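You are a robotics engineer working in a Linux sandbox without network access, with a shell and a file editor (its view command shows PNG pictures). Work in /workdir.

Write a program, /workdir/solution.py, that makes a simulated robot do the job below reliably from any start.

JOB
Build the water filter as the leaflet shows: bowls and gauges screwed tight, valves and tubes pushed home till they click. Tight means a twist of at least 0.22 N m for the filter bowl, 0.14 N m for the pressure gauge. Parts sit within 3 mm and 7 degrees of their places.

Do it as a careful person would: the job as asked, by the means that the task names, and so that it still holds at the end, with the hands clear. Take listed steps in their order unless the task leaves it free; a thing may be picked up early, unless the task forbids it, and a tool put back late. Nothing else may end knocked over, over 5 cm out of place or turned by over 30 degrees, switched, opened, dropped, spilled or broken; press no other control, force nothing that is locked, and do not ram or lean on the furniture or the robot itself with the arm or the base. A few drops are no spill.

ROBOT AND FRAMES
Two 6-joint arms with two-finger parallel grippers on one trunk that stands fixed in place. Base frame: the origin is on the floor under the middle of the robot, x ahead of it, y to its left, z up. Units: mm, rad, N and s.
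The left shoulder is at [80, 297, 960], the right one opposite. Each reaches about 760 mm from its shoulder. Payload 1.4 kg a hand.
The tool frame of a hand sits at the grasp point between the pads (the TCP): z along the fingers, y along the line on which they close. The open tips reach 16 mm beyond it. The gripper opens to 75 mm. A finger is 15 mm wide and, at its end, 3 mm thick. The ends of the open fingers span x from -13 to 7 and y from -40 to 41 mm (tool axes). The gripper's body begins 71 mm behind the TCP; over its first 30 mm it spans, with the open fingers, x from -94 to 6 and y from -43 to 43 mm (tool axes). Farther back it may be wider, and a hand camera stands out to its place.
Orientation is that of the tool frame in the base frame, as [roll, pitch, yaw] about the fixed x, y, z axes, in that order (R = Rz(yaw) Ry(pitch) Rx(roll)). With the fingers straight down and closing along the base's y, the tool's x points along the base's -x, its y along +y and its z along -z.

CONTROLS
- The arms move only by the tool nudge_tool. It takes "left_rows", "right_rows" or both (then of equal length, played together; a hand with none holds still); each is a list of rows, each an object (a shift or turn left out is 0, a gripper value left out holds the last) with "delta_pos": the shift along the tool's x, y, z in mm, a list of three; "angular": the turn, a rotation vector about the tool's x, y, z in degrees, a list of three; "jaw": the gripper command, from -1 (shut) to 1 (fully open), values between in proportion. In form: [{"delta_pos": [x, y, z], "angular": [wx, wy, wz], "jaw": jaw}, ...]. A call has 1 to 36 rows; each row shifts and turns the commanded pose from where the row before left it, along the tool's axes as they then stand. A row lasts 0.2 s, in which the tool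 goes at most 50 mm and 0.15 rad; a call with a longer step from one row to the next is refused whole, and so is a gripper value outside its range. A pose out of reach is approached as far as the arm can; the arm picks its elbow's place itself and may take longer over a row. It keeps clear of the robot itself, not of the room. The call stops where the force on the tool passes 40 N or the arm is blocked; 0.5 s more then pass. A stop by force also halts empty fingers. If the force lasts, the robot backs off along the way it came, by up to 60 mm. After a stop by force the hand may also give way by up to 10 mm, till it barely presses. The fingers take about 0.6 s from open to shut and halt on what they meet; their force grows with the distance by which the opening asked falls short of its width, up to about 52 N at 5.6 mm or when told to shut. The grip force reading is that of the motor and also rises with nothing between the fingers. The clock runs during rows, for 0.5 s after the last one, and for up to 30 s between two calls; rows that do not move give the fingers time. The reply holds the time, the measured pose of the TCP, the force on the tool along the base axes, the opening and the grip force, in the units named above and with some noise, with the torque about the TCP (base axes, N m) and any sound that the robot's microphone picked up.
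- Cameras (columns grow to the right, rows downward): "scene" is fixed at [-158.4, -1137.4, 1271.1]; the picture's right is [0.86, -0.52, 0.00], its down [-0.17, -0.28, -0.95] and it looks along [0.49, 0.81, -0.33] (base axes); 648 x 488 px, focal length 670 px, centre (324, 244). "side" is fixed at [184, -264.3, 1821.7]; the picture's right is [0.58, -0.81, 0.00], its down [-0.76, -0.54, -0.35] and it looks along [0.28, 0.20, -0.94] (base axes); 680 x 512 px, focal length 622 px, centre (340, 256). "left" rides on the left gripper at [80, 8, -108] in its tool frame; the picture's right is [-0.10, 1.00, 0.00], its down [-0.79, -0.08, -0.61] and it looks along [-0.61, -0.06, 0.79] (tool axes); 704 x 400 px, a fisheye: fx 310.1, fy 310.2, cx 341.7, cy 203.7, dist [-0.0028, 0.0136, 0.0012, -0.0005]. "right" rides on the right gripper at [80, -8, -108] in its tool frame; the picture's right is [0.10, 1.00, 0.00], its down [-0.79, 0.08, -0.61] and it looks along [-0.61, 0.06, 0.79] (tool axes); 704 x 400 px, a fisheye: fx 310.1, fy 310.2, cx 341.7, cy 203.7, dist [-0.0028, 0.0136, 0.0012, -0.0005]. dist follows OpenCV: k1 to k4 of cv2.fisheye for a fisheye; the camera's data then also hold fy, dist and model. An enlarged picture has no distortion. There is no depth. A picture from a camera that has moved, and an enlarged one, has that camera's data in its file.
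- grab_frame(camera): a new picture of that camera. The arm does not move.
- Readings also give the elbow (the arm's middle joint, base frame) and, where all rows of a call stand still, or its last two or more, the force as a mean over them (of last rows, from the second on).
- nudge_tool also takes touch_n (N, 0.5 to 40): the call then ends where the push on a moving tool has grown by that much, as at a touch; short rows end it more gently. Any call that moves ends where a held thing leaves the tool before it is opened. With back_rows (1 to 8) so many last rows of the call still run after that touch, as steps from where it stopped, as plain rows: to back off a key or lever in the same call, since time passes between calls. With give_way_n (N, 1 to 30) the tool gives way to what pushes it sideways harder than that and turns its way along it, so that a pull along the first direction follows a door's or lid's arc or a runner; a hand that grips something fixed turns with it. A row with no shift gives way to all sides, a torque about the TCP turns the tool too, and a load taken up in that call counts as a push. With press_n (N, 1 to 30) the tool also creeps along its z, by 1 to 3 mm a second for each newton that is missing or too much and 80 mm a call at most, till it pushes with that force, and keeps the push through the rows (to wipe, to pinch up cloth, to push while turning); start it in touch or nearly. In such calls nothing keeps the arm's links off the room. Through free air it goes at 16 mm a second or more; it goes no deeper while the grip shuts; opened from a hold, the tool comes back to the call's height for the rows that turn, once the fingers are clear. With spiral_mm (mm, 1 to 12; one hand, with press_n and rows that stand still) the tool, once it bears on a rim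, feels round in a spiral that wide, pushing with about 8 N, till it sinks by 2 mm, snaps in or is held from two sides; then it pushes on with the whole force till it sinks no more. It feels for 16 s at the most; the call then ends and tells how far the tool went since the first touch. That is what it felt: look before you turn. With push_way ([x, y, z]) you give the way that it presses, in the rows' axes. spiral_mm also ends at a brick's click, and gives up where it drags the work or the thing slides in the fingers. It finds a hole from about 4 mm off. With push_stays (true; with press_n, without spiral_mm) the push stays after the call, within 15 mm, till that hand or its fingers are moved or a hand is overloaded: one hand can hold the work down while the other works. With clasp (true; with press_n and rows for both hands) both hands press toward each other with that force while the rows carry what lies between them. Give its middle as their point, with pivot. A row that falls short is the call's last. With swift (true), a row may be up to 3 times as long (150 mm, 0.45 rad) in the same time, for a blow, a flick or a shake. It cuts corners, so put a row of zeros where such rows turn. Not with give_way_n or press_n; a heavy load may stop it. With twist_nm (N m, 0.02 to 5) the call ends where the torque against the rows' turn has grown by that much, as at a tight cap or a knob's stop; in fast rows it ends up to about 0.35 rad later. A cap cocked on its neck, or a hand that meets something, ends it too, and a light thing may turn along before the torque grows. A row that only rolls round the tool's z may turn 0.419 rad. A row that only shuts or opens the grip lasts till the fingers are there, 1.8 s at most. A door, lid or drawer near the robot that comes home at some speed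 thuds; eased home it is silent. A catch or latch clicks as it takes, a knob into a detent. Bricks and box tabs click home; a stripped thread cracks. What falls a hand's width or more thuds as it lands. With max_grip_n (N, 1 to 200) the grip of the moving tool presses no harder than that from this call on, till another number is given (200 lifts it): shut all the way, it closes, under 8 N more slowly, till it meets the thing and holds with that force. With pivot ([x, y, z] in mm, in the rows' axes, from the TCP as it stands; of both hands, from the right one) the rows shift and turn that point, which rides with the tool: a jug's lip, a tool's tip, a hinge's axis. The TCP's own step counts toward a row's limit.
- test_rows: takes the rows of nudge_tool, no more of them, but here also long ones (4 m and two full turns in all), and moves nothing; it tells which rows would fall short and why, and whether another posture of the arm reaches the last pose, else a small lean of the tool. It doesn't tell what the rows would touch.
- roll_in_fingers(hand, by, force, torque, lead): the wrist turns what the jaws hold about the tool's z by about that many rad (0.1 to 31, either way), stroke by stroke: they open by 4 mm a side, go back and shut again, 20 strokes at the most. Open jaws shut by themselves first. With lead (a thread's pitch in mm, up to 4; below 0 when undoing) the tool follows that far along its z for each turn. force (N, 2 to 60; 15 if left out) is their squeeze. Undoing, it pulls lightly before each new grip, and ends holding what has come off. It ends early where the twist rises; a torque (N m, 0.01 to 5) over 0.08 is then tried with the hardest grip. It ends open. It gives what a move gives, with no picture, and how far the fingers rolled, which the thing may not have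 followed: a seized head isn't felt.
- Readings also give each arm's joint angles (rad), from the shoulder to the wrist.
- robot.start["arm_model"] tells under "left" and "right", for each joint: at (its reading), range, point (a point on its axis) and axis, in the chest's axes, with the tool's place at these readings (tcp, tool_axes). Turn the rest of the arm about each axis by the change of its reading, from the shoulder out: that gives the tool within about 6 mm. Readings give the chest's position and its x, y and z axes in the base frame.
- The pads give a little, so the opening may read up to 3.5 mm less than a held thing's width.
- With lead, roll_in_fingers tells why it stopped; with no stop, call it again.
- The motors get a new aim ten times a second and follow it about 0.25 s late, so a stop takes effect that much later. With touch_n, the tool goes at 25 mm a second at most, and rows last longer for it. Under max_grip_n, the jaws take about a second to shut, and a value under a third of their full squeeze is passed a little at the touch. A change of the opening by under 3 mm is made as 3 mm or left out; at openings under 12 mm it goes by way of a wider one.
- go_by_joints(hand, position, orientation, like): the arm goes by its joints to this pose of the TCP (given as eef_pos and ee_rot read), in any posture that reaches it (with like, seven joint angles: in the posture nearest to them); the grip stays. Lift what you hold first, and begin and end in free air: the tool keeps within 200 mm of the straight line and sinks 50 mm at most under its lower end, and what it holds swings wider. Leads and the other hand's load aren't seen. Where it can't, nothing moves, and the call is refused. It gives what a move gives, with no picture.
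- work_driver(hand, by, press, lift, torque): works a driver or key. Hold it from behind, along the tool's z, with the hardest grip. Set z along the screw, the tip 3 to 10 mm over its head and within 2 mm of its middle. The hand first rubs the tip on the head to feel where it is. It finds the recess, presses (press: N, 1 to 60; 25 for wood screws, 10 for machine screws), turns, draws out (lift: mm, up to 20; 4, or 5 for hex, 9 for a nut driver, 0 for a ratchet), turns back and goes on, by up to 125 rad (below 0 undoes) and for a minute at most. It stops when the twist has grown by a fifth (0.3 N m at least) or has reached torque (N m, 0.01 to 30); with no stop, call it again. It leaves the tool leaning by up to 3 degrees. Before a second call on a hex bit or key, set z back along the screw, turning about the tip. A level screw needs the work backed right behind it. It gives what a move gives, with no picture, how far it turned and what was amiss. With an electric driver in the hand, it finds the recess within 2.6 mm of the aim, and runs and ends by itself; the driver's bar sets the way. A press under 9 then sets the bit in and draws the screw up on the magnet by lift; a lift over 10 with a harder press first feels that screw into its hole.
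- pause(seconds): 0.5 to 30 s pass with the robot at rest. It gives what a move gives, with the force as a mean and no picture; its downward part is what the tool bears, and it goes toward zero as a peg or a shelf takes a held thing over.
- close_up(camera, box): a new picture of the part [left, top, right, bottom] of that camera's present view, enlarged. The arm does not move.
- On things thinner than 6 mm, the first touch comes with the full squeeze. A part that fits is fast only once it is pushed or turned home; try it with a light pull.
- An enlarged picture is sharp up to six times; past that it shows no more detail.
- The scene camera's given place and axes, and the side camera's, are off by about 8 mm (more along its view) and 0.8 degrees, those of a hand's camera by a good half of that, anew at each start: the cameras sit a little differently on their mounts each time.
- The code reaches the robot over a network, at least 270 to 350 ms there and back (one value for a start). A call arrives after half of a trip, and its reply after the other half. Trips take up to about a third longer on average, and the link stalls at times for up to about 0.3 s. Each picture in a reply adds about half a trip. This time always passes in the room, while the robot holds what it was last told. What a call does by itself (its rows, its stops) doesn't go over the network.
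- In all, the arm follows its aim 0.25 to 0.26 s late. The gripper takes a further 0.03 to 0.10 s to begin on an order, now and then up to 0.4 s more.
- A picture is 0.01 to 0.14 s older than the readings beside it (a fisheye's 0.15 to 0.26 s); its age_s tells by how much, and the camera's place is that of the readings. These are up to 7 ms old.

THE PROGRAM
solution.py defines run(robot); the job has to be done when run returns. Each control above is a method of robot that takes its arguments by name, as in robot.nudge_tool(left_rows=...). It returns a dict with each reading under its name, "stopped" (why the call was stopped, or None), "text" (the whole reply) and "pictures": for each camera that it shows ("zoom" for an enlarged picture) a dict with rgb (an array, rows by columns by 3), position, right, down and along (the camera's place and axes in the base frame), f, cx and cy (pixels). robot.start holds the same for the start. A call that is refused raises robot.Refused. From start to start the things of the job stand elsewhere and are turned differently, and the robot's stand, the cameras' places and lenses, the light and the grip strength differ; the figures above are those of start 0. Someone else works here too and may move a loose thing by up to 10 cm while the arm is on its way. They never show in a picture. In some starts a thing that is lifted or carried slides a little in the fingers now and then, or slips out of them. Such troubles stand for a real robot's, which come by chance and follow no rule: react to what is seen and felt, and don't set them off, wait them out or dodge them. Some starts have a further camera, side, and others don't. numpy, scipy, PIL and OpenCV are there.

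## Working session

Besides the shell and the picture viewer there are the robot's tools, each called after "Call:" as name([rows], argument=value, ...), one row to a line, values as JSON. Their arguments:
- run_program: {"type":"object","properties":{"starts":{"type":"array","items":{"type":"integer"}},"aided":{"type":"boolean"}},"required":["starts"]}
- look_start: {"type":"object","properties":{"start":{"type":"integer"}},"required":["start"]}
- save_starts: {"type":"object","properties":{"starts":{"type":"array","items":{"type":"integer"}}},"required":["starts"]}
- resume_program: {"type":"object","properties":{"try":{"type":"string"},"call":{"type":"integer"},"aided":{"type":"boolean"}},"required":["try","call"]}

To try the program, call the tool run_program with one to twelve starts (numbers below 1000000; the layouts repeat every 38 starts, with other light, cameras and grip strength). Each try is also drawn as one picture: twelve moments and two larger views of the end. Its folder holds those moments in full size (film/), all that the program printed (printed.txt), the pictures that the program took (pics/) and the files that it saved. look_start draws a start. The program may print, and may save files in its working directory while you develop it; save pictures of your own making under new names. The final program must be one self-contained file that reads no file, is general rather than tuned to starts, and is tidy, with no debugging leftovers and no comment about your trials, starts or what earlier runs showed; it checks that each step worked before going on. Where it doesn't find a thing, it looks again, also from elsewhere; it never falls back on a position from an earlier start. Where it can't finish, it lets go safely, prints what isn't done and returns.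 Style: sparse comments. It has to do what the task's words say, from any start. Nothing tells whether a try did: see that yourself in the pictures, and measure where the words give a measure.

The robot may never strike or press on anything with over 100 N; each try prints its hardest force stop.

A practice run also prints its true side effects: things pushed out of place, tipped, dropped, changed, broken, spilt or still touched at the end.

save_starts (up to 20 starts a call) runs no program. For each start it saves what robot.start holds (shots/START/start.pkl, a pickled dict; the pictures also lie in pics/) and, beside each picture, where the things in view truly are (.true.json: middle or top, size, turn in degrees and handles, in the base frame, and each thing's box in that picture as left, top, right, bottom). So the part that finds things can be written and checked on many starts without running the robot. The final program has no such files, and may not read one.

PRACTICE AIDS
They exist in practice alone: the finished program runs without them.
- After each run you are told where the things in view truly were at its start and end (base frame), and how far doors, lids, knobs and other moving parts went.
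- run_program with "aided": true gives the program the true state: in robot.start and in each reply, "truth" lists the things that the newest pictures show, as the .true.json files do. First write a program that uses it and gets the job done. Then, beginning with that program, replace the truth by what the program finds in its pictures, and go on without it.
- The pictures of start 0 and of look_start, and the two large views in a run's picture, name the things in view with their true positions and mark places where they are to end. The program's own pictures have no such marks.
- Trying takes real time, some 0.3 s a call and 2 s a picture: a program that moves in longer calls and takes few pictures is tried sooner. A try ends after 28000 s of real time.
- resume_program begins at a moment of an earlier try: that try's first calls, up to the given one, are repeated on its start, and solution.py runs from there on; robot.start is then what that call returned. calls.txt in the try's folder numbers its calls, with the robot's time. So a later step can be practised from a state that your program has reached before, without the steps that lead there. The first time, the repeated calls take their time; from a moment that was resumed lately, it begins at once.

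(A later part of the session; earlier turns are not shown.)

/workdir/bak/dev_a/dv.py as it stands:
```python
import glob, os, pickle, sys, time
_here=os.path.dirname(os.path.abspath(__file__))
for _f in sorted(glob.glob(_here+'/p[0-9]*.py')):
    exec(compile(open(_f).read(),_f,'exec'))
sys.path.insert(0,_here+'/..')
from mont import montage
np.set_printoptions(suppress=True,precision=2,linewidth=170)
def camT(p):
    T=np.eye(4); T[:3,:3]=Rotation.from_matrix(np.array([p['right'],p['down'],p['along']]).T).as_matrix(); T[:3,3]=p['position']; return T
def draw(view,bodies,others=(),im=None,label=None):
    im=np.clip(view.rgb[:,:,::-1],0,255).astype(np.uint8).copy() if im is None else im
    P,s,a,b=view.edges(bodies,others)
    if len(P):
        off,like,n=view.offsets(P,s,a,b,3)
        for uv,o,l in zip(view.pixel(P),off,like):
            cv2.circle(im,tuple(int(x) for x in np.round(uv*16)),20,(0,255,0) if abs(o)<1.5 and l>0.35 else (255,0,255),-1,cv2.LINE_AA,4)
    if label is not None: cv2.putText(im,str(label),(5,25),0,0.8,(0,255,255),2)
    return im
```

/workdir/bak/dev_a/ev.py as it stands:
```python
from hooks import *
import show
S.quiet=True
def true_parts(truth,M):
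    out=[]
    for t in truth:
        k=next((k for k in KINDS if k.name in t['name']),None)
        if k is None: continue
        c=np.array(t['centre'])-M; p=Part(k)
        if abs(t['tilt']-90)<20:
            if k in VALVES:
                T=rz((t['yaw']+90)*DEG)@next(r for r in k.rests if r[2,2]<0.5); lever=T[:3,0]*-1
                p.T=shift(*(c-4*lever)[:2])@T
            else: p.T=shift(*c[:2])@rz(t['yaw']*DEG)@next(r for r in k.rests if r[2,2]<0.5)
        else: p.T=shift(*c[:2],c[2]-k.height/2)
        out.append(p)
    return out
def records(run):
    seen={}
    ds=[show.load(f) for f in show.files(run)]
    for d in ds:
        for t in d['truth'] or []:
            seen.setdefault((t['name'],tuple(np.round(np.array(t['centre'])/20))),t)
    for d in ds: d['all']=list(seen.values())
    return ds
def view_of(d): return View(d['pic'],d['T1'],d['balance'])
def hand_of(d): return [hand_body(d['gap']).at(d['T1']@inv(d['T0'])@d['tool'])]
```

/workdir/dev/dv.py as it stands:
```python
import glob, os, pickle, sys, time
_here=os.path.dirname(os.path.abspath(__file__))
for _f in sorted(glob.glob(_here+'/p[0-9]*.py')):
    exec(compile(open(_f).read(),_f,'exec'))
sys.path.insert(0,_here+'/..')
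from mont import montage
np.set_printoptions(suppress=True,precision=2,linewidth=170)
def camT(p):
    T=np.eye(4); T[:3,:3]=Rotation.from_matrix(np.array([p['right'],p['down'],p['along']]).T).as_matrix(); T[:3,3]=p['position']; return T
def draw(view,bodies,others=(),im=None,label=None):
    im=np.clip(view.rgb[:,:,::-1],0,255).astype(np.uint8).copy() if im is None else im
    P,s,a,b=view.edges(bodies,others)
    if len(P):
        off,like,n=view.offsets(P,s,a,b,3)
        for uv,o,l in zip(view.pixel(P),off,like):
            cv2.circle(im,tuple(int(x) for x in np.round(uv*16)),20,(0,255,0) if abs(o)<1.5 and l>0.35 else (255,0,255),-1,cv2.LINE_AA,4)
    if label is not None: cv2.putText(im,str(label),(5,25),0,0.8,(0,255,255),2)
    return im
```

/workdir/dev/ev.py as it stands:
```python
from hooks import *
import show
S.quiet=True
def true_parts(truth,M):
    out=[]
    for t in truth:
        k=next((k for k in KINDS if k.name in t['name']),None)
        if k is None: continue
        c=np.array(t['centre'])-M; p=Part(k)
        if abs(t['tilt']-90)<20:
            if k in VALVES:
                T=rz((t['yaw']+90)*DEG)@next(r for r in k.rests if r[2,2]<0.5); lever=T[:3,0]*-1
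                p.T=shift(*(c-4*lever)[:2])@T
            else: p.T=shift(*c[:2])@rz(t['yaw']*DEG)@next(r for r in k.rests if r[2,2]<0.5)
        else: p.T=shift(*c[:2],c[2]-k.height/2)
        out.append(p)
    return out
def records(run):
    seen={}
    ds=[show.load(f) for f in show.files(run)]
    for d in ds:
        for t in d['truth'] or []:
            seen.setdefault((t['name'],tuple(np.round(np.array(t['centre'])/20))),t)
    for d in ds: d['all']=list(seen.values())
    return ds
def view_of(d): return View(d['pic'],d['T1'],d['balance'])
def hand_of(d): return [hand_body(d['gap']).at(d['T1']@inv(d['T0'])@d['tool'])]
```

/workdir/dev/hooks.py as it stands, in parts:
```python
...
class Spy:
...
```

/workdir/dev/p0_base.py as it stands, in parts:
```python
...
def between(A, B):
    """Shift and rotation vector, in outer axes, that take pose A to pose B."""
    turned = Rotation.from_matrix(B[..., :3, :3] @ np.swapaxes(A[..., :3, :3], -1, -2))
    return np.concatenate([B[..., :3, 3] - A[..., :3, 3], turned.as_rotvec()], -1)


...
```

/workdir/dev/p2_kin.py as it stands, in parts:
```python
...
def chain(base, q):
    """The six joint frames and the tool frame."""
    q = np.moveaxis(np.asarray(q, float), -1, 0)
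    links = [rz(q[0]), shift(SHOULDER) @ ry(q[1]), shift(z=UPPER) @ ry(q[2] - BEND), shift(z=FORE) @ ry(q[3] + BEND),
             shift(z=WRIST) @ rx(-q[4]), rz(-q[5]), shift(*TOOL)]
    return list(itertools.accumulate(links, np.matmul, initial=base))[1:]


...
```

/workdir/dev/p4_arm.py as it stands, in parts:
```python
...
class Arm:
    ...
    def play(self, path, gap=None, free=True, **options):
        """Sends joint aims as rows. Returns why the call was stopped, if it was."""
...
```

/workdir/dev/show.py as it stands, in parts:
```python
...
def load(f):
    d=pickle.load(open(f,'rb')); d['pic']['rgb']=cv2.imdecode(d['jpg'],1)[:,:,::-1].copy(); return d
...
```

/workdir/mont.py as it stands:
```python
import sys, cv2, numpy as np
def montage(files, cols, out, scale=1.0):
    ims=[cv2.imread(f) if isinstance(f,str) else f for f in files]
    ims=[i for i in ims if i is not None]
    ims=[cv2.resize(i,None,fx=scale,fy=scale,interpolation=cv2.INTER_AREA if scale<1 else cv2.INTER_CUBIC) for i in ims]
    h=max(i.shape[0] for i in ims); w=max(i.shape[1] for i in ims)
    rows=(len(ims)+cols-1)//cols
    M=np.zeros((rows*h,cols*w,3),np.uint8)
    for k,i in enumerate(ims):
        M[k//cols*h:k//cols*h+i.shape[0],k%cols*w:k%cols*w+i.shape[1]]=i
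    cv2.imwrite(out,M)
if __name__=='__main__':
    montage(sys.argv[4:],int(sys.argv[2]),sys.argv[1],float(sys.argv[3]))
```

```bash
cd /workdir/dev; cat > q1.py <<'EOF'
from ev import *
for d in records('029_start41'):
    if d['n']>85: print(d['n'],d['q'].round(3),(d['x'][OFFSET]/DEG).round(1),d['tool'][:3,3].round(1))
for d in records('029_start40'):
    if 85<d['n']<200 and d['gap']<60: print(d['n'],d['q'].round(3),d['tool'][:3,3].round(1))
EOF
OMP_NUM_THREADS=1 python3 q1.py | head -30; sed -n '/plan /,$p' ../runs/029_start40/log.txt | grep "creep" | cut -c1-100 | head -24
```

```text
86 [-0.61  0.55  1.83  0.65 -0.2  -0.92] [ 0.2 -0.8  0.5 -1.4 -1.2 -1.7] [-148.3  101.8   68.6]
87 [-0.61  0.55  1.83  0.65 -0.2  -0.92] [ 0.2 -0.8  0.5 -1.4 -1.2 -1.6] [-148.1  102.    68.4]
103 [-0.47  1.1   0.84  0.97 -0.07 -0.27] [ 0.2 -0.8  0.5 -1.4 -1.2 -1.6] [ 8.4 81.9 66.7]
108 [-0.48  1.23  0.58  1.14 -0.05 -0.28] [ 0.3  0.1  0.  -1.7 -1.1 -1.7] [11.9 76.7 64.5]
115 [-0.47  1.21  0.64  1.1  -0.06 -0.28] [ 0.3  0.4 -0.2 -1.7 -1.1 -1.6] [ 9.8 79.9 60.5]
122 [-0.48  1.3   0.44  1.21 -0.06 -0.28] [ 0.3  0.5 -0.3 -1.7 -1.1 -1.7] [15.6 75.8 66. ]
128 [-0.48  1.28  0.48  1.2  -0.05 -0.27] [ 0.3  0.5 -0.4 -1.7 -1.1 -1.6] [13.3 76.9 66.5]
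90 [-0.48  1.    1.02  1.1   0.03 -1.59] [ 8.8 80.1 68.4]
91 [-0.48  1.    1.02  1.09  0.03 -1.59] [ 7.4 79.9 66.8]
95 [-0.48  1.04  1.    1.09  0.02 -1.59] [ 8.4 79.8 53.8]
116 [-0.53  1.09  0.85  0.9   0.04  0.03] [ 6.4  4.  63.5]
121 [-0.54  1.11  0.8   0.94  0.03  0.02] [ 6.6  0.7 66. ]
126 [-0.54  1.15  0.78  0.94  0.03  0.02] [ 6.7  0.8 52.5]
153 [0.49 1.04 0.96 0.83 0.17 0.57] [  9.7 -81.7  64.3]
158 [0.49 1.02 0.99 0.83 0.17 0.57] [  6.1 -82.6  66.1]
162 [0.49 1.05 0.98 0.82 0.17 0.57] [  7.  -82.3  53.6]
175 [-0.01  0.77  1.41  0.22  0.02  0.02] [112.8 264.3 107.4]
178 [-0.    0.76  1.43  0.22  0.03  0.02] [108.1 265.9 107.4]
190 [-0.    0.91  1.19  0.33  0.03  0.02] [138.  268.4  94. ]
195 [-0.47  0.5   1.69  0.27  0.34  0.38] [  5.8  78.9 142. ]
196 [-0.47  0.5   1.69  0.27  0.34  0.38] [  6.1  78.9 142.4]
[  92   139s]    creep to [ 8.5 80.  50.9] got [10.4 79.9 55. ] F [-5.6  3.   0.2] M [-0.01  0.    0
[  93   140s]    creep to [ 8.5 80.  42. ] got [ 9.1 80.4 42. ] F [-4.9  2.6  1.7] M [0.02 0.03 0.02
[  96   144s]    creep to [ 8.5 80.  37. ] got [ 8.4 81.1 36.8] F [-2.5  0.7  2.2] M [-0.03  0.03  0
[ 122   179s]    creep to [ 8.5  0.  50.9] got [ 9.4 -0.7 52.8] F [-1.1  1.5  0.9] M [ 0.01 -0.05  0
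[ 123   180s]    creep to [ 8.5  0.  42. ] got [ 9.6 -0.1 42.2] F [-7.7  4.6  0.6] M [-0.01  0.01 -0
[ 127   186s]    creep to [ 8.5  0.  37. ] got [ 8.2 -0.6 37.8] F [-9.6  5.9  3.4] M [-0.04 -0.04  0
[ 159   228s]    creep to [  8.5 -80.   50.9] got [ 10.  -79.8  55.4] F [-6.4 -3.8  0.6] M [-0.04  0
[ 160   230s]    creep to [  8.5 -80.   42. ] got [  9.4 -79.9  45.9] F [-1.1  0.   6.7] M [ 0.02  0
[ 163   234s]    creep to [  8.5 -80.   37. ] got [  9.1 -79.9  39.1] F [-7.3 -3.5  1.1] M [ 0.   -0
[ 197   277s]    creep to [ 8.5 80.  66. ] got [ 9.7 79.4 66.7] F [-5.2  3.  -0.8] M [-0.04 -0.03 -0
[ 198   279s]    creep to [ 8.5 80.  55.5] got [ 8.1 79.8 55.7] F [-5.2  1.5 -0.2] M [-0.01 -0.02  0
[ 202   285s]    creep to [ 8.5 80.  46.4] got [ 8.2 80.6 49.6] F [-8.2  4.2  5.7] M [-0.12  0.1   0
[ 247   349s]    creep to [ 8.5  0.  66. ] got [12.2  1.  72.7] F [-9.7  6.3 -1.7] M [0.07 0.03 0.06
[ 248   352s]    creep to [ 8.5  0.  55.5] got [12.9 -0.8 64.2] F [-7.3  2.8  9.6] M [0.07 0.13 0.05
[ 267   377s]    creep to [ 8.5  0.  66. ] got [ 8.6  2.8 66.6] F [-5.2  2.7 -2.6] M [ 0.02 -0.04 -0
[ 268   379s]    creep to [ 8.5  0.  55.5] got [ 8.9  1.5 61. ] F [-6.   3.4 -0.1] M [0.02 0.03 0.06
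[ 279   396s]    creep to [ 8.6 -1.3 66. ] got [10.8 -1.2 71.9] F [-4.1  1.9 -0.5] M [ 0.04 -0.01  0
[ 280   399s]    creep to [ 8.6 -1.3 55.5] got [ 9.1  0.7 55.5] F [-10.    5.6  -2.4] M [-0.03 -0.07
[ 284   406s]    creep to [ 8.5  0.  46.4] got [ 8.2 -0.4 50.6] F [ 3.9 -1.7  6.4] M [0.07 0.   0.01
[ 319   455s]    creep to [  8.5 -80.   66. ] got [  6.1 -78.4  64.5] F [ 1.6 -1.1  1.2] M [ 0.05  0
[ 320   457s]    creep to [  8.5 -80.   55.5] got [  7.9 -79.9  57.1] F [ 3.6 -2.4  1.1] M [ 0.03  0
[ 324   463s]    creep to [  8.5 -80.   46.4] got [  8.7 -79.2  49.8] F [-6.8  4.7  2.3] M [0.04 0.0
[ 362   525s]    creep to [ 8.5 80.  50.9] got [ 6.2 82.1 51.5] F [ 1.2 -0.2  0.9] M [ 0.06  0.01 -0
[ 363   527s]    creep to [ 8.5 80.  42.7] got [ 9.5 80.7 45. ] F [-7.6  0.  -0.2] M [ 0.   -0.29  0
```

```bash
cd /workdir; cat > solution.py <<'EOF'
import sys
sys.path.insert(0,'/workdir/dev')
from hooks import *
def run(robot):
    spy=Spy(robot); rng=np.random.default_rng(1); rec=[]
    for name in ('left','right'):
        arm=Arm(spy,name); s=arm.side
        def go(path,tag):
            arm.play(path,free=False); r=arm.reply
            rec.append(dict(hand=name,tag=tag,path=np.array(path),q=arm.q,F=r[name+'_contact_force'],M=r[name+'_torque'],J=r[name+'_joint angles'],t=r['time']))
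        go([arm.q]*2,'start')
        for q0 in ([-0.3*s,0.7,1.0,1.1,0.05,0.5],[-0.2*s,0.3,1.7,0.4,0.3,-0.4]):
            go([*np.linspace(arm.command,q0,25)[1:],q0],'move')
            go([arm.command]*3,'wait')
            base=arm.command
            for k in range(36):
                size=rng.choice([0.1,0.25,0.6])*DEG*np.array([1,1,1.5,3,3,3])
                d=rng.normal(0,1,6)*size*(rng.random(6)<0.7)+0.2*(base-arm.command)
                n=rng.choice([1,3])
                go([*np.linspace(arm.command,arm.command+d,n+1)[1:],arm.command+d],'step')
                if k%6==5: go([arm.command]*5,'wait')
        go([*np.linspace(arm.command,[0.6*s,0,1.6,1.35,0,0],25)[1:]],'move')
    pickle.dump(rec,open('servo.pkl','wb'))
EOF
```

```text
(no output)
```

Call:
run_program(starts=[40,41])

```text
start 40: the program crashed; ended at 9 s after 3 calls; force stops 0; side effects: none; picture: runs/032_start40/film.png
truly, at the start (base frame, mm): bowl gasket middle [365.0, 123.0, 755.0], turned -90.0 degrees; sediment cartridge middle [658.0, 301.0, 782.0], turned 30.0 degrees; bowl gasket middle [365.0, 35.0, 755.0], turned -90.0 degrees; carbon cartridge middle [500.0, 386.0, 782.0], turned -176.0 degrees; bowl gasket middle [365.0, -53.0, 755.0], turned -90.0 degrees; polishing cartridge middle [377.0, 223.0, 782.0], turned -150.0 degrees; filter bowl middle [351.0, -217.0, 767.0], turned 61.0 degrees; filter bowl middle [393.0, -431.0, 767.0], turned -105.0 degrees; filter bowl middle [632.0, -299.0, 767.0], turned -82.0 degrees; pressure gauge middle [578.0, 433.0, 757.0], turned 112.0 degrees; inlet valve middle [316.0, 227.0, 751.0], turned -9.0 degrees; inlet tube middle [442.0, -330.0, 781.0], turned -90.0 degrees; pressure gauge middle [550.0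, 298.0, 757.0], turned 110.0 degrees; outlet valve middle [328.0, -411.0, 751.0], turned 19.0 degrees; outlet tube middle [498.0, -330.0, 781.0], turned -90.0 degrees
truly, at the end (base frame, mm): bowl gasket middle [365.0, 123.0, 755.0], turned -90.0 degrees; sediment cartridge middle [658.0, 301.0, 782.0], turned 30.0 degrees; bowl gasket middle [365.0, 35.0, 755.0], turned -90.0 degrees; carbon cartridge middle [500.0, 386.0, 782.0], turned -176.0 degrees; bowl gasket middle [365.0, -53.0, 755.0], turned -90.0 degrees; polishing cartridge middle [377.0, 223.0, 782.0], turned -150.0 degrees; filter bowl middle [351.0, -217.0, 767.0], turned 61.0 degrees; filter bowl middle [393.0, -431.0, 767.0], turned -105.0 degrees; filter bowl middle [632.0, -299.0, 767.0], turned -82.0 degrees; pressure gauge middle [578.0, 433.0, 757.0], turned 112.0 degrees; inlet valve middle [316.0, 227.0, 751.0], turned -9.0 degrees; inlet tube middle [442.0, -330.0, 781.0], turned -90.0 degrees; pressure gauge middle [550.0, 298.0, 757.0], turned 110.0 degrees; outlet valve middle [328.0, -411.0, 751.0], turned 19.0 degrees; outlet tube middle [498.0, -330.0, 781.0], turned -90.0 degrees; leaflet middle [695.0, 18.0, 873.0], turned -92.0 degrees
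Traceback (most recent call last):
  File "solution.py", line 18, in run
    d=rng.normal(0,1,6)*size*(rng.random(6)<0.7)+0.2*(base-arm.command)
                                                      ~~~~^~~~~~~~~~~~
TypeError: unsupported operand type(s) for -: 'list' and 'list'

start 41: the program crashed; ended at 8 s after 3 calls; force stops 0; side effects: none; picture: runs/032_start41/film.png
truly, at the start (base frame, mm): bowl gasket middle [365.0, 73.0, 755.0], turned -90.0 degrees; sediment cartridge middle [477.0, 387.0, 782.0], turned -14.0 degrees; bowl gasket middle [365.0, -15.0, 755.0], turned -90.0 degrees; carbon cartridge middle [409.0, 202.0, 782.0], turned -73.0 degrees; bowl gasket middle [365.0, -103.0, 755.0], turned -90.0 degrees; polishing cartridge middle [301.0, 312.0, 782.0], turned 3.0 degrees; filter bowl middle [361.0, -469.0, 767.0], turned 143.0 degrees; filter bowl middle [324.0, -341.0, 767.0], turned -166.0 degrees; filter bowl middle [539.0, -248.0, 767.0], turned 163.0 degrees; pressure gauge middle [551.0, 189.0, 757.0], turned -168.0 degrees; inlet valve middle [327.0, 213.0, 751.0], turned -163.0 degrees; inlet tube middle [442.0, -380.0, 781.0], turned -90.0 degrees; pressure gauge middle [356.0, 412.0, 757.0], turned 0.0 degrees; outlet valve middle [370.0, -205.0, 751.0], turned -128.0 degrees; outlet tube middle [498.0, -380.0, 781.0], turned -90.0 degrees
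truly, at the end (base frame, mm): bowl gasket middle [365.0, 73.0, 755.0], turned -90.0 degrees; sediment cartridge middle [477.0, 387.0, 782.0], turned -14.0 degrees; bowl gasket middle [365.0, -15.0, 755.0], turned -90.0 degrees; carbon cartridge middle [409.0, 202.0, 782.0], turned -73.0 degrees; bowl gasket middle [365.0, -103.0, 755.0], turned -90.0 degrees; polishing cartridge middle [301.0, 312.0, 782.0], turned 3.0 degrees; filter bowl middle [361.0, -469.0, 767.0], turned 143.0 degrees; filter bowl middle [324.0, -341.0, 767.0], turned -166.0 degrees; filter bowl middle [539.0, -248.0, 767.0], turned 163.0 degrees; pressure gauge middle [551.0, 189.0, 757.0], turned -168.0 degrees; inlet valve middle [327.0, 213.0, 751.0], turned -163.0 degrees; inlet tube middle [442.0, -380.0, 781.0], turned -90.0 degrees; pressure gauge middle [356.0, 412.0, 757.0], turned 0.0 degrees; outlet valve middle [370.0, -205.0, 751.0], turned -128.0 degrees; outlet tube middle [498.0, -380.0, 781.0], turned -90.0 degrees; leaflet middle [704.0, -15.0, 873.0], turned -90.0 degrees
Traceback (most recent call last):
  File "solution.py", line 18, in run
    d=rng.normal(0,1,6)*size*(rng.random(6)<0.7)+0.2*(base-arm.command)
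                                                      ~~~~^~~~~~~~~~~~
TypeError: unsupported operand type(s) for -: 'list' and 'list'
```

```bash
cd /workdir; sed -i 's/base=arm.command/arm.command=base=np.array(arm.command)/' solution.py
```

```text
(no output)
```

Call:
run_program(starts=[40,41])

```text
start 40: the program ran to its end; ended at 301 s after 180 calls; force stops 0; side effects: none; picture: runs/033_start40/film.png
truly, at the start (base frame, mm): bowl gasket middle [365.0, 123.0, 755.0], turned -90.0 degrees; sediment cartridge middle [658.0, 301.0, 782.0], turned 30.0 degrees; bowl gasket middle [365.0, 35.0, 755.0], turned -90.0 degrees; carbon cartridge middle [500.0, 386.0, 782.0], turned -176.0 degrees; bowl gasket middle [365.0, -53.0, 755.0], turned -90.0 degrees; polishing cartridge middle [377.0, 223.0, 782.0], turned -150.0 degrees; filter bowl middle [351.0, -217.0, 767.0], turned 61.0 degrees; filter bowl middle [393.0, -431.0, 767.0], turned -105.0 degrees; filter bowl middle [632.0, -299.0, 767.0], turned -82.0 degrees; pressure gauge middle [578.0, 433.0, 757.0], turned 112.0 degrees; inlet valve middle [316.0, 227.0, 751.0], turned -9.0 degrees; inlet tube middle [442.0, -330.0, 781.0], turned -90.0 degrees; pressure gauge middle [550.0, 298.0, 757.0], turned 110.0 degrees; outlet valve middle [328.0, -411.0, 751.0], turned 19.0 degrees; outlet tube middle [498.0, -330.0, 781.0], turned -90.0 degrees
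truly, at the end (base frame, mm): bowl gasket middle [365.0, 123.0, 755.0], turned -90.0 degrees; sediment cartridge middle [658.0, 301.0, 782.0], turned 30.0 degrees; bowl gasket middle [365.0, 35.0, 755.0], turned -90.0 degrees; carbon cartridge middle [500.0, 386.0, 782.0], turned -176.0 degrees; bowl gasket middle [365.0, -53.0, 755.0], turned -90.0 degrees; polishing cartridge middle [377.0, 223.0, 782.0], turned -150.0 degrees; filter bowl middle [351.0, -217.0, 767.0], turned 61.0 degrees; filter bowl middle [393.0, -431.0, 767.0], turned -105.0 degrees; filter bowl middle [632.0, -299.0, 767.0], turned -82.0 degrees; pressure gauge middle [578.0, 433.0, 757.0], turned 112.0 degrees; inlet valve middle [316.0, 227.0, 751.0], turned -9.0 degrees; inlet tube middle [442.0, -330.0, 781.0], turned -90.0 degrees; pressure gauge middle [550.0, 298.0, 757.0], turned 110.0 degrees; outlet valve middle [328.0, -411.0, 751.0], turned 19.0 degrees; outlet tube middle [498.0, -330.0, 781.0], turned -90.0 degrees

start 41: the program ran to its end; ended at 288 s after 180 calls; force stops 0; side effects: none; picture: runs/033_start41/film.png
truly, at the start (base frame, mm): bowl gasket middle [365.0, 73.0, 755.0], turned -90.0 degrees; sediment cartridge middle [477.0, 387.0, 782.0], turned -14.0 degrees; bowl gasket middle [365.0, -15.0, 755.0], turned -90.0 degrees; carbon cartridge middle [409.0, 202.0, 782.0], turned -73.0 degrees; bowl gasket middle [365.0, -103.0, 755.0], turned -90.0 degrees; polishing cartridge middle [301.0, 312.0, 782.0], turned 3.0 degrees; filter bowl middle [361.0, -469.0, 767.0], turned 143.0 degrees; filter bowl middle [324.0, -341.0, 767.0], turned -166.0 degrees; filter bowl middle [539.0, -248.0, 767.0], turned 163.0 degrees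; pressure gauge middle [551.0, 189.0, 757.0], turned -168.0 degrees; inlet valve middle [327.0, 213.0, 751.0], turned -163.0 degrees; inlet tube middle [442.0, -380.0, 781.0], turned -90.0 degrees; pressure gauge middle [356.0, 412.0, 757.0], turned 0.0 degrees; outlet valve middle [370.0, -205.0, 751.0], turned -128.0 degrees; outlet tube middle [498.0, -380.0, 781.0], turned -90.0 degrees
truly, at the end (base frame, mm): bowl gasket middle [365.0, 73.0, 755.0], turned -90.0 degrees; sediment cartridge middle [477.0, 387.0, 782.0], turned -14.0 degrees; bowl gasket middle [365.0, -15.0, 755.0], turned -90.0 degrees; carbon cartridge middle [409.0, 202.0, 782.0], turned -73.0 degrees; bowl gasket middle [365.0, -103.0, 755.0], turned -90.0 degrees; polishing cartridge middle [301.0, 312.0, 782.0], turned 3.0 degrees; filter bowl middle [361.0, -469.0, 767.0], turned 143.0 degrees; filter bowl middle [324.0, -341.0, 767.0], turned -166.0 degrees; filter bowl middle [539.0, -248.0, 767.0], turned 163.0 degrees; pressure gauge middle [551.0, 189.0, 757.0], turned -168.0 degrees; inlet valve middle [327.0, 213.0, 751.0], turned -163.0 degrees; inlet tube middle [442.0, -380.0, 781.0], turned -90.0 degrees; pressure gauge middle [356.0, 412.0, 757.0], turned 0.0 degrees; outlet valve middle [370.0, -205.0, 751.0], turned -128.0 degrees; outlet tube middle [498.0, -380.0, 781.0], turned -90.0 degrees
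```

```bash
cd /workdir/dev; cat > sv.py <<'EOF'
from dv import *
rec=pickle.load(open(glob.glob(f'/workdir/runs/{sys.argv[1]}*/servo.pkl')[0],'rb'))
last=None
for r in rec[:int(sys.argv[2])]:
    c=r['path'][-1]
    if last is not None: print(r['tag'][0],len(r['path']),'dc',((c-last['path'][-1])/DEG).round(2),'dq',((r['q']-last['q'])/DEG).round(2),'lag',((c-r['q'])/DEG).round(2))
    last=r
EOF
python3 sv.py 033_start41 32
```

```text
m 25 dc [ -7.49  26.3  -30.91 -14.5    2.47  19.44] dq [ -7.53  26.04 -30.99 -13.78   1.98  19.05] lag [ 0.04  0.25  0.08 -0.72  0.49  0.39]
w 3 dc [0. 0. 0. 0. 0. 0.] dq [ 0.04 -0.05  0.27 -0.32 -0.05  0.06] lag [ 0.01  0.3  -0.19 -0.4   0.54  0.33]
s 4 dc [ 0.21  0.08 -0.49  0.    0.33 -0.4 ] dq [ 0.24  0.42 -0.95  0.06  0.21 -0.04] lag [-0.03 -0.03  0.27 -0.46  0.67 -0.03]
s 4 dc [-0.04  0.13  0.11  0.   -0.07  0.08] dq [-0.05  0.28 -0.17  0.11 -0.08 -0.03] lag [-0.02 -0.18  0.55 -0.57  0.68  0.07]
s 4 dc [-0.08 -0.04  0.11  0.64 -0.39 -0.05] dq [-0.07 -0.24  1.3  -0.17  0.07  0.04] lag [-0.03  0.01 -0.64  0.23  0.22 -0.01]
s 4 dc [-0.02 -0.21  0.05 -0.84  0.02  0.15] dq [-0.    0.22 -1.01  0.1  -0.05  0.01] lag [-0.05 -0.42  0.43 -0.7   0.29  0.13]
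s 4 dc [-0.14  0.23 -0.36  0.04  0.02 -0.89] dq [-0.19 -0.17  0.06 -0.3   0.06 -0.16] lag [ 0.01 -0.02  0.01 -0.37  0.25 -0.61]
s 2 dc [ 0.07  0.15 -0.5   0.22  0.02  0.22] dq [ 0.02  0.17 -0.43  0.09  0.02 -0.05] lag [ 0.06 -0.03 -0.07 -0.23  0.25 -0.34]
w 5 dc [0. 0. 0. 0. 0. 0.] dq [-0.01  0.04 -0.1   0.05  0.    0.01] lag [ 0.07 -0.07  0.03 -0.28  0.24 -0.34]
s 4 dc [-0.    0.12  0.29 -1.24 -0.88  0.84] dq [-0.01  0.07 -0.23 -0.43 -0.2   0.09] lag [ 0.08 -0.02  0.55 -1.09 -0.44  0.41]
s 2 dc [-0.   -0.16  0.55  0.23  0.09  0.01] dq [ 0.05 -0.17  0.95 -0.63 -0.06  0.09] lag [ 0.03 -0.01  0.15 -0.23 -0.3   0.32]
s 2 dc [ 0.04 -0.06 -0.18  0.71  0.14 -0.2 ] dq [ 0.03  0.17 -0.62  0.55 -0.02  0.1 ] lag [ 0.04 -0.24  0.6  -0.07 -0.13  0.02]
s 4 dc [-0.27  0.12  0.65 -1.1  -1.71  0.51] dq [-0.29 -0.17  1.44 -0.65 -1.17  0.02] lag [ 0.07  0.05 -0.19 -0.52 -0.66  0.52]
s 4 dc [ 0.36 -0.32  0.2  -0.05 -1.04 -0.63] dq [ 0.27 -0.14  0.29 -0.32 -1.16  0.02] lag [ 0.16 -0.12 -0.28 -0.26 -0.54 -0.14]
s 4 dc [ 0.28 -0.26 -0.09  1.04  0.69 -2.01] dq [ 0.42 -0.4   0.15  0.37  0.04 -1.55] lag [ 0.02  0.02 -0.52  0.42  0.12 -0.6 ]
w 5 dc [0. 0. 0. 0. 0. 0.] dq [ 0.01 -0.06  0.08 -0.02 -0.02 -0.06] lag [ 0.01  0.08 -0.59  0.43  0.14 -0.54]
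s 2 dc [ 0.89 -0.66  0.07  0.07  0.55  0.47] dq [ 0.86 -0.52 -0.01  0.03  0.17  0.03] lag [ 0.05 -0.07 -0.51  0.47  0.52 -0.09]
s 4 dc [-0.62  0.18 -0.15  0.05  0.39  0.69] dq [-0.55 -0.01 -0.12  0.01  0.37  0.26] lag [-0.02  0.12 -0.54  0.52  0.54  0.34]
s 4 dc [-0.1  -0.09 -0.06  0.7  -0.49 -0.34] dq [-0.1  -0.13  0.02  0.57 -0.   -0.  ] lag [-0.02  0.16 -0.62  0.66  0.06  0.  ]
s 2 dc [-0.12  0.16  0.95  0.2   0.46 -1.61] dq [-0.16  0.    0.86  0.14  0.11 -1.03] lag [ 0.02  0.31 -0.53  0.72  0.41 -0.57]
s 2 dc [ 0.37 -0.12 -0.35  0.24  0.37  0.45] dq [ 0.45  0.17 -0.77  0.91  0.11  0.04] lag [-0.06  0.03 -0.1   0.06  0.67 -0.16]
s 4 dc [-0.35  0.6  -0.46 -0.19  0.3   0.54] dq [-0.32  0.04  0.19 -0.05  0.37  0.04] lag [-0.08  0.59 -0.75 -0.08  0.59  0.34]
w 5 dc [0. 0. 0. 0. 0. 0.] dq [ 0.02  0.02 -0.03  0.01 -0.   -0.01] lag [-0.1   0.57 -0.72 -0.1   0.6   0.36]
s 4 dc [-0.61  0.13  0.02 -1.21  0.82  0.43] dq [-0.52  0.39 -0.39 -0.63  0.58  0.11] lag [-0.18  0.32 -0.3  -0.68  0.83  0.68]
s 4 dc [-0.36  0.16 -0.21  0.34 -0.18  0.35] dq [-0.5  -0.12  0.29 -0.25  0.23  0.51] lag [-0.04  0.6  -0.8  -0.09  0.42  0.52]
s 2 dc [ 0.07 -0.12  0.06 -0.5   0.11  0.29] dq [ 0.1   0.1  -0.31 -0.31 -0.04  0.32] lag [-0.07  0.39 -0.43 -0.29  0.57  0.49]
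s 2 dc [ 0.16 -0.62  1.11  0.13  0.09  0.22] dq [ 0.13 -0.27  1.15 -0.05  0.28  0.26] lag [-0.04  0.04 -0.46 -0.11  0.38  0.45]
s 4 dc [ 0.05  0.16 -0.27 -0.1  -0.35  0.11] dq [-0.07  0.17 -0.8   0.05  0.04  0.08] lag [ 0.08  0.04  0.07 -0.26 -0.    0.47]
s 4 dc [ 0.2   0.53 -0.33 -0.32  0.02 -0.21] dq [ 0.16  0.4  -0.47 -0.04 -0.07  0.  ] lag [ 0.12  0.17  0.2  -0.55  0.09  0.26]
w 5 dc [0. 0. 0. 0. 0. 0.] dq [ 0.11  0.22 -0.14 -0.03 -0.06 -0.09] lag [ 0.01 -0.05  0.34 -0.52  0.15  0.35]
s 4 dc [-0.    0.84 -0.72 -1.27 -0.52 -0.01] dq [-0.12  1.02 -1.1  -0.73  0.    0.15] lag [ 0.13 -0.23  0.72 -1.06 -0.38  0.19]
```

```bash
cd /workdir/dev; cat > sv.py <<'EOF'
from dv import *
rec=pickle.load(open(glob.glob(f'/workdir/runs/{sys.argv[1]}*/servo.pkl')[0],'rb'))
last=None
np.set_printoptions(precision=3)
print(rec[3]['q'],rec[3]['J'],rec[60]['q'],rec[60]['J'])
np.set_printoptions(precision=2)
for r in rec[:int(sys.argv[2])]:
    c=r['path'][-1]; r['j']=np.delete(r['J'],2)
    if last is not None: print(r['tag'][0],len(r['path']),'dc',((c-last['path'][-1])/DEG).round(2),'dq',((r['q']-last['q'])/DEG).round(2),'dJ',((r['j']-last['j'])/DEG).round(2))
    last=r
EOF
python3 sv.py 033_start41 22
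```

```text
[-0.296  0.702  0.987  1.108  0.044  0.494] [0.297, 0.703, 0.0, 0.984, 1.11, 1.616, 0.494] [-0.203  0.287  1.714  0.377  0.301 -0.396] [0.202, 0.288, 0.0, 1.712, 0.377, 1.873, -0.396]
m 25 dc [ -7.49  26.3  -30.91 -14.5    2.47  19.44] dq [ -7.53  26.04 -30.99 -13.78   1.98  19.05] dJ [  7.51  26.07 -31.11 -13.69   2.12  19.08]
w 3 dc [0. 0. 0. 0. 0. 0.] dq [ 0.04 -0.05  0.27 -0.32 -0.05  0.06] dJ [ 0.   -0.06  0.23 -0.34  0.    0.  ]
s 4 dc [ 0.21  0.08 -0.49  0.    0.33 -0.4 ] dq [ 0.24  0.42 -0.95  0.06  0.21 -0.04] dJ [-0.17  0.46 -1.03  0.11  0.17  0.  ]
s 4 dc [-0.04  0.13  0.11  0.   -0.07  0.08] dq [-0.05  0.28 -0.17  0.11 -0.08 -0.03] dJ [ 0.    0.23  0.   -0.11  0.    0.  ]
s 4 dc [-0.08 -0.04  0.11  0.64 -0.39 -0.05] dq [-0.07 -0.24  1.3  -0.17  0.07  0.04] dJ [ 0.06 -0.23  1.2   0.   -0.11  0.  ]
s 4 dc [-0.02 -0.21  0.05 -0.84  0.02  0.15] dq [-0.    0.22 -1.01  0.1  -0.05  0.01] dJ [ 0.    0.11 -0.8  -0.06  0.    0.  ]
s 4 dc [-0.14  0.23 -0.36  0.04  0.02 -0.89] dq [-0.19 -0.17  0.06 -0.3   0.06 -0.16] dJ [ 0.23  0.   -0.17 -0.11  0.   -0.23]
s 2 dc [ 0.07  0.15 -0.5   0.22  0.02  0.22] dq [ 0.02  0.17 -0.43  0.09  0.02 -0.05] dJ [ 0.    0.11 -0.29  0.    0.    0.  ]
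w 5 dc [0. 0. 0. 0. 0. 0.] dq [-0.01  0.04 -0.1   0.05  0.    0.01] dJ [0. 0. 0. 0. 0. 0.]
s 4 dc [-0.    0.12  0.29 -1.24 -0.88  0.84] dq [-0.01  0.07 -0.23 -0.43 -0.2   0.09] dJ [ 0.    0.11 -0.34 -0.4  -0.06  0.11]
s 2 dc [-0.   -0.16  0.55  0.23  0.09  0.01] dq [ 0.05 -0.17  0.95 -0.63 -0.06  0.09] dJ [-0.11  0.    0.74 -0.4  -0.11  0.11]
s 2 dc [ 0.04 -0.06 -0.18  0.71  0.14 -0.2 ] dq [ 0.03  0.17 -0.62  0.55 -0.02  0.1 ] dJ [ 0.   -0.11 -0.34  0.17 -0.11  0.  ]
s 4 dc [-0.27  0.12  0.65 -1.1  -1.71  0.51] dq [-0.29 -0.17  1.44 -0.65 -1.17  0.02] dJ [ 0.29  0.    1.32 -0.46 -1.09  0.17]
s 4 dc [ 0.36 -0.32  0.2  -0.05 -1.04 -0.63] dq [ 0.27 -0.14  0.29 -0.32 -1.16  0.02] dJ [-0.29 -0.23  0.29 -0.34 -1.2  -0.06]
s 4 dc [ 0.28 -0.26 -0.09  1.04  0.69 -2.01] dq [ 0.42 -0.4   0.15  0.37  0.04 -1.55] dJ [-0.4  -0.4   0.23  0.34  0.   -1.6 ]
w 5 dc [0. 0. 0. 0. 0. 0.] dq [ 0.01 -0.06  0.08 -0.02 -0.02 -0.06] dJ [0.   0.   0.   0.06 0.   0.  ]
s 2 dc [ 0.89 -0.66  0.07  0.07  0.55  0.47] dq [ 0.86 -0.52 -0.01  0.03  0.17  0.03] dJ [-0.86 -0.46 -0.11  0.11  0.23  0.  ]
s 4 dc [-0.62  0.18 -0.15  0.05  0.39  0.69] dq [-0.55 -0.01 -0.12  0.01  0.37  0.26] dJ [ 0.57  0.   -0.11  0.    0.4   0.29]
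s 4 dc [-0.1  -0.09 -0.06  0.7  -0.49 -0.34] dq [-0.1  -0.13  0.02  0.57 -0.   -0.  ] dJ [ 0.   -0.11 -0.06  0.63 -0.11  0.  ]
s 2 dc [-0.12  0.16  0.95  0.2   0.46 -1.61] dq [-0.16  0.    0.86  0.14  0.11 -1.03] dJ [ 0.17  0.    0.86  0.06  0.17 -1.09]
s 2 dc [ 0.37 -0.12 -0.35  0.24  0.37  0.45] dq [ 0.45  0.17 -0.77  0.91  0.11  0.04] dJ [-0.4   0.   -0.57  0.8   0.11  0.  ]
```

```bash
cd /workdir/dev; cat > sv2.py <<'EOF'
from dv import *
rec=pickle.load(open(glob.glob(f'/workdir/runs/{sys.argv[1]}*/servo.pkl')[0],'rb'))
last=None; B=np.eye(4); f=lambda d:(d/[1,1,1,DEG,DEG,DEG]).round(1)
for r in rec[int(sys.argv[2]):int(sys.argv[3])]:
    c=r['path'][-1]; H=rz(-c[0]); r['C']=chain(B,c)[-1]; r['T']=chain(B,r['q'])[-1]
    if last is not None: print(r['tag'][0],len(r['path']),'dc',f(between(H@last['C'],H@r['C'])),'dT',f(between(H@last['T'],H@r['T'])),'lag',f(between(H@r['T'],H@r['C'])))
    last=r
EOF
python3 sv2.py 033_start41 0 28; python3 sv2.py 033_start41 45 62
```

```text
m 25 dc [193.3 -45.2 -33.7   0.3 -19.4  12.2] dT [190.4 -46.7 -31.7  -0.1 -19.   11.7] lag [ 2.9  1.5 -2.   0.3 -0.4  0.6]
w 3 dc [0. 0. 0. 0. 0. 0.] dT [ 0.4  0.1 -0.7 -0.1 -0.1  0.1] lag [ 2.5  1.4 -1.3  0.4 -0.3  0.5]
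s 4 dc [ 1.7  3.   1.7  0.5 -0.4 -0.1] dT [ 3.3  2.7  1.4  0.2 -0.5  0.3] lag [ 1.   1.7 -0.9  0.6 -0.2  0.2]
s 4 dc [-0.4 -0.6 -1.6 -0.1  0.2  0. ] dT [ 0.1 -0.6 -1.5 -0.1  0.2 -0.1] lag [ 0.5  1.7 -1.1  0.6 -0.2  0.3]
s 4 dc [-3.1 -1.7 -0.6 -0.3  0.7 -0.2] dT [-4.1 -0.4 -4.6  0.1  0.9 -0. ] lag [ 1.4  0.4  2.9  0.2 -0.4  0. ]
s 4 dc [ 3.4 -0.2  2.  -0.  -1.   0.1] dT [ 3.3 -0.1  3.3 -0.  -0.7 -0. ] lag [ 1.5  0.4  1.7  0.2 -0.7  0.2]
s 4 dc [ 0.8 -0.5 -0.1  0.3 -0.  -1. ] dT [ 1.  -1.4  1.3  0.1 -0.4 -0.3] lag [ 1.3  1.2  0.3  0.4 -0.3 -0.5]
s 2 dc [ 1.   0.5  1.2 -0.1 -0.1  0.3] dT [ 1.2  0.3  0.8  0.  -0.2 -0. ] lag [ 1.1  1.5  0.7  0.3 -0.3 -0.2]
w 5 dc [0. 0. 0. 0. 0. 0.] dT [ 0.1 -0.1  0.1  0.  -0.   0. ] lag [ 1.   1.5  0.6  0.3 -0.3 -0.2]
s 4 dc [ 4.3 -3.2 -1.2 -1.1 -0.9  0.5] dT [ 2.6 -0.8  1.  -0.2 -0.6  0. ] lag [ 2.7 -0.9 -1.6 -0.6 -0.6  0.3]
s 2 dc [-3.   0.2 -1.8  0.1  0.6  0. ] dT [-0.8  0.2 -3.  -0.1  0.1  0.1] lag [ 0.5 -0.8 -0.4 -0.4 -0.1  0.2]
s 2 dc [-2.4  0.9  0.8  0.2  0.5 -0.1] dT [-0.   0.1  1.4 -0.1  0.1  0.1] lag [-1.8 -0.  -1.  -0.1  0.3  0. ]
s 4 dc [ 2.1 -7.6 -2.9 -1.8 -0.3 -0.4] dT [-2.8 -5.9 -5.2 -1.1  0.6 -0.7] lag [ 3.  -1.7  1.3 -0.8 -0.7  0.3]
s 4 dc [-0.7  0.5  1.9 -0.8 -0.2 -0.6] dT [ 0.2 -1.1  0.3 -1.1 -0.2 -0.1] lag [ 2.1 -0.1  2.8 -0.5 -0.7 -0.2]
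s 4 dc [-4.4  5.8  1.3  1.3  0.7 -1.4] dT [-2.4  4.7  2.   0.6  0.1 -1. ] lag [ 0.   0.9  2.1  0.3 -0.1 -0.5]
w 5 dc [0. 0. 0. 0. 0. 0.] dT [-0.2  0.   0.1 -0.  -0.  -0.1] lag [ 0.2  0.9  2.   0.3 -0.1 -0.4]
s 2 dc [ 0.1  8.8  4.8  0.4 -0.5  1.5] dT [ 0.4  7.7  4.2  0.1 -0.5  0.9] lag [-0.   2.   2.6  0.5 -0.1  0.1]
s 4 dc [ 0.4 -4.6 -0.7  0.1  0.1  0.2] dT [ 0.4 -3.7  0.6  0.3 -0.1 -0.2] lag [-0.   1.2  1.3  0.4  0.1  0.5]
s 4 dc [-2.9 -2.   0.6 -0.3  0.6 -0.6] dT [-2.5 -0.8  0.5 -0.   0.5 -0.1] lag [-0.5 -0.   1.4  0.1  0.2  0. ]
s 2 dc [-4.9  1.5 -6.6  1.   1.3 -1.5] dT [-4.2 -0.3 -4.7  0.4  1.  -1.1] lag [-1.2  1.8 -0.5  0.6  0.5 -0.4]
s 2 dc [ 0.6  3.9  2.5  0.2 -0.2  0.9] dT [-0.8  4.   1.9  0.1  0.3  0.5] lag [ 0.1  1.6  0.1  0.7 -0.   0. ]
s 4 dc [ 2.5 -2.4 -2.4  0.1 -0.1  0.3] dT [-0.6 -1.6 -1.3  0.3  0.2 -0.2] lag [ 3.2  0.8 -1.   0.5 -0.2  0.4]
w 5 dc [0. 0. 0. 0. 0. 0.] dT [ 0.1  0.1 -0.   0.   0.  -0. ] lag [ 3.1  0.7 -1.   0.5 -0.2  0.4]
s 4 dc [ 5.  -3.  -0.5  0.6 -1.1  0.1] dT [ 4.  -2.7 -0.8  0.5 -0.6 -0.2] lag [ 4.2  0.5 -0.7  0.6 -0.7  0.7]
s 4 dc [-0.6 -3.8 -0.4 -0.3  0.3 -0.1] dT [ 0.1 -3.9 -0.3  0.1 -0.1  0.1] lag [ 3.5  0.5 -0.8  0.2 -0.3  0.6]
s 2 dc [ 2.   0.7  1.   0.  -0.6  0.4] dT [ 2.6  0.5  1.1 -0.1 -0.5  0.4] lag [ 2.9  0.7 -0.8  0.4 -0.3  0.6]
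s 2 dc [-4.5  1.5 -0.8  0.   0.6  0.4] dT [-3.9  1.7 -3.7  0.2  0.8  0.5] lag [ 2.4  0.5  2.   0.2 -0.5  0.5]
w 3 dc [0. 0. 0. 0. 0. 0.] dT [ 0.1  0.1  0.2  0.1 -0.  -0.1] lag [ 2.   2.1  3.8  0.6 -0.9 -0.1]
s 2 dc [-0.6  1.4  0.7  0.7  0.2 -0.2] dT [-0.2  0.6  1.6  0.4  0.  -0.4] lag [ 1.6  2.9  2.9  0.9 -0.6  0.1]
s 2 dc [-0.7 -0.3 -0.9 -0.1  0.1  0. ] dT [-1.4  0.6 -1.4  0.2  0.1  0.2] lag [ 2.2  2.   3.4  0.6 -0.7 -0. ]
s 2 dc [ 1.4 10.5  2.6  3.1  0.6 -1.3] dT [ 0.5  9.7  1.6  2.8  0.6 -1.1] lag [ 3.2  2.8  4.4  0.8 -0.7 -0.2]
s 2 dc [-3.6  5.9  1.1  1.1  0.6 -0.4] dT [-2.1  6.   0.9  1.1  0.5 -0.8] lag [ 1.7  2.7  4.6  0.9 -0.6  0.1]
s 4 dc [-0.5 -2.9 -2.  -1.  -0.   0.4] dT [ 0.2 -0.5  0.2  0.1  0.   0.1] lag [ 1.   0.3  2.4 -0.2 -0.6  0.5]
s 4 dc [ 0.8 -5.7 -0.6 -1.7 -0.4 -0. ] dT [ 2.  -3.9  1.3 -1.5 -0.7  0.3] lag [-0.2 -1.5  0.5 -0.5 -0.2  0.2]
w 5 dc [0. 0. 0. 0. 0. 0.] dT [ 0.1 -0.2  0.3 -0.1 -0.1 -0. ] lag [-0.3 -1.3  0.2 -0.4 -0.1  0.2]
s 4 dc [ 5.3 -3.1 -4.6 -1.7 -1.7  1.9] dT [ 2.8 -4.  -3.5 -1.8 -1.3  1.7] lag [ 2.2 -0.3 -0.9 -0.3 -0.6  0.4]
s 4 dc [ 0.1 -1.2  0.9 -0.3 -0.2  0.1] dT [ 0.5 -1.5 -0.3 -0.2 -0.1  0.3] lag [ 1.8  0.   0.3 -0.4 -0.6  0.3]
s 4 dc [-0.4 -0.9 -0.3 -0.   0.3 -0.1] dT [ 0.6 -1.7 -0.  -0.2 -0.1 -0.2] lag [ 0.8  0.8 -0.  -0.2 -0.2  0.4]
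s 2 dc [-1.  -1.2 -1.2 -0.8 -0.   0.2] dT [-0.7  0.3 -0.7 -0.4 -0.   0.5] lag [ 0.4 -0.7 -0.5 -0.7 -0.2  0.1]
s 4 dc [ 0.7 -7.5  7.9  0.1 -0.8 -1. ] dT [ 0.9 -6.1  6.8 -0.1 -1.  -0.8] lag [ 0.3 -2.1  0.5 -0.4 -0.  -0.2]
s 4 dc [-0.3  3.   0.6  0.9  0.2  0.2] dT [-0.3  1.6 -0.1  0.1  0.1  0.2] lag [ 0.3 -0.6  1.2  0.4  0.1 -0.1]
w 5 dc [0. 0. 0. 0. 0. 0.] dT [ 0.1  0.   0.2 -0.1 -0.1  0. ] lag [ 0.2 -0.6  1.   0.4  0.2 -0.1]
s 4 dc [-0.2 -0.2 -2.9 -0.2  0.4 -0.1] dT [ 0.4 -0.8  0.6  0.1 -0.  -0.1] lag [-0.4  0.1 -2.5  0.1  0.6 -0.2]
```

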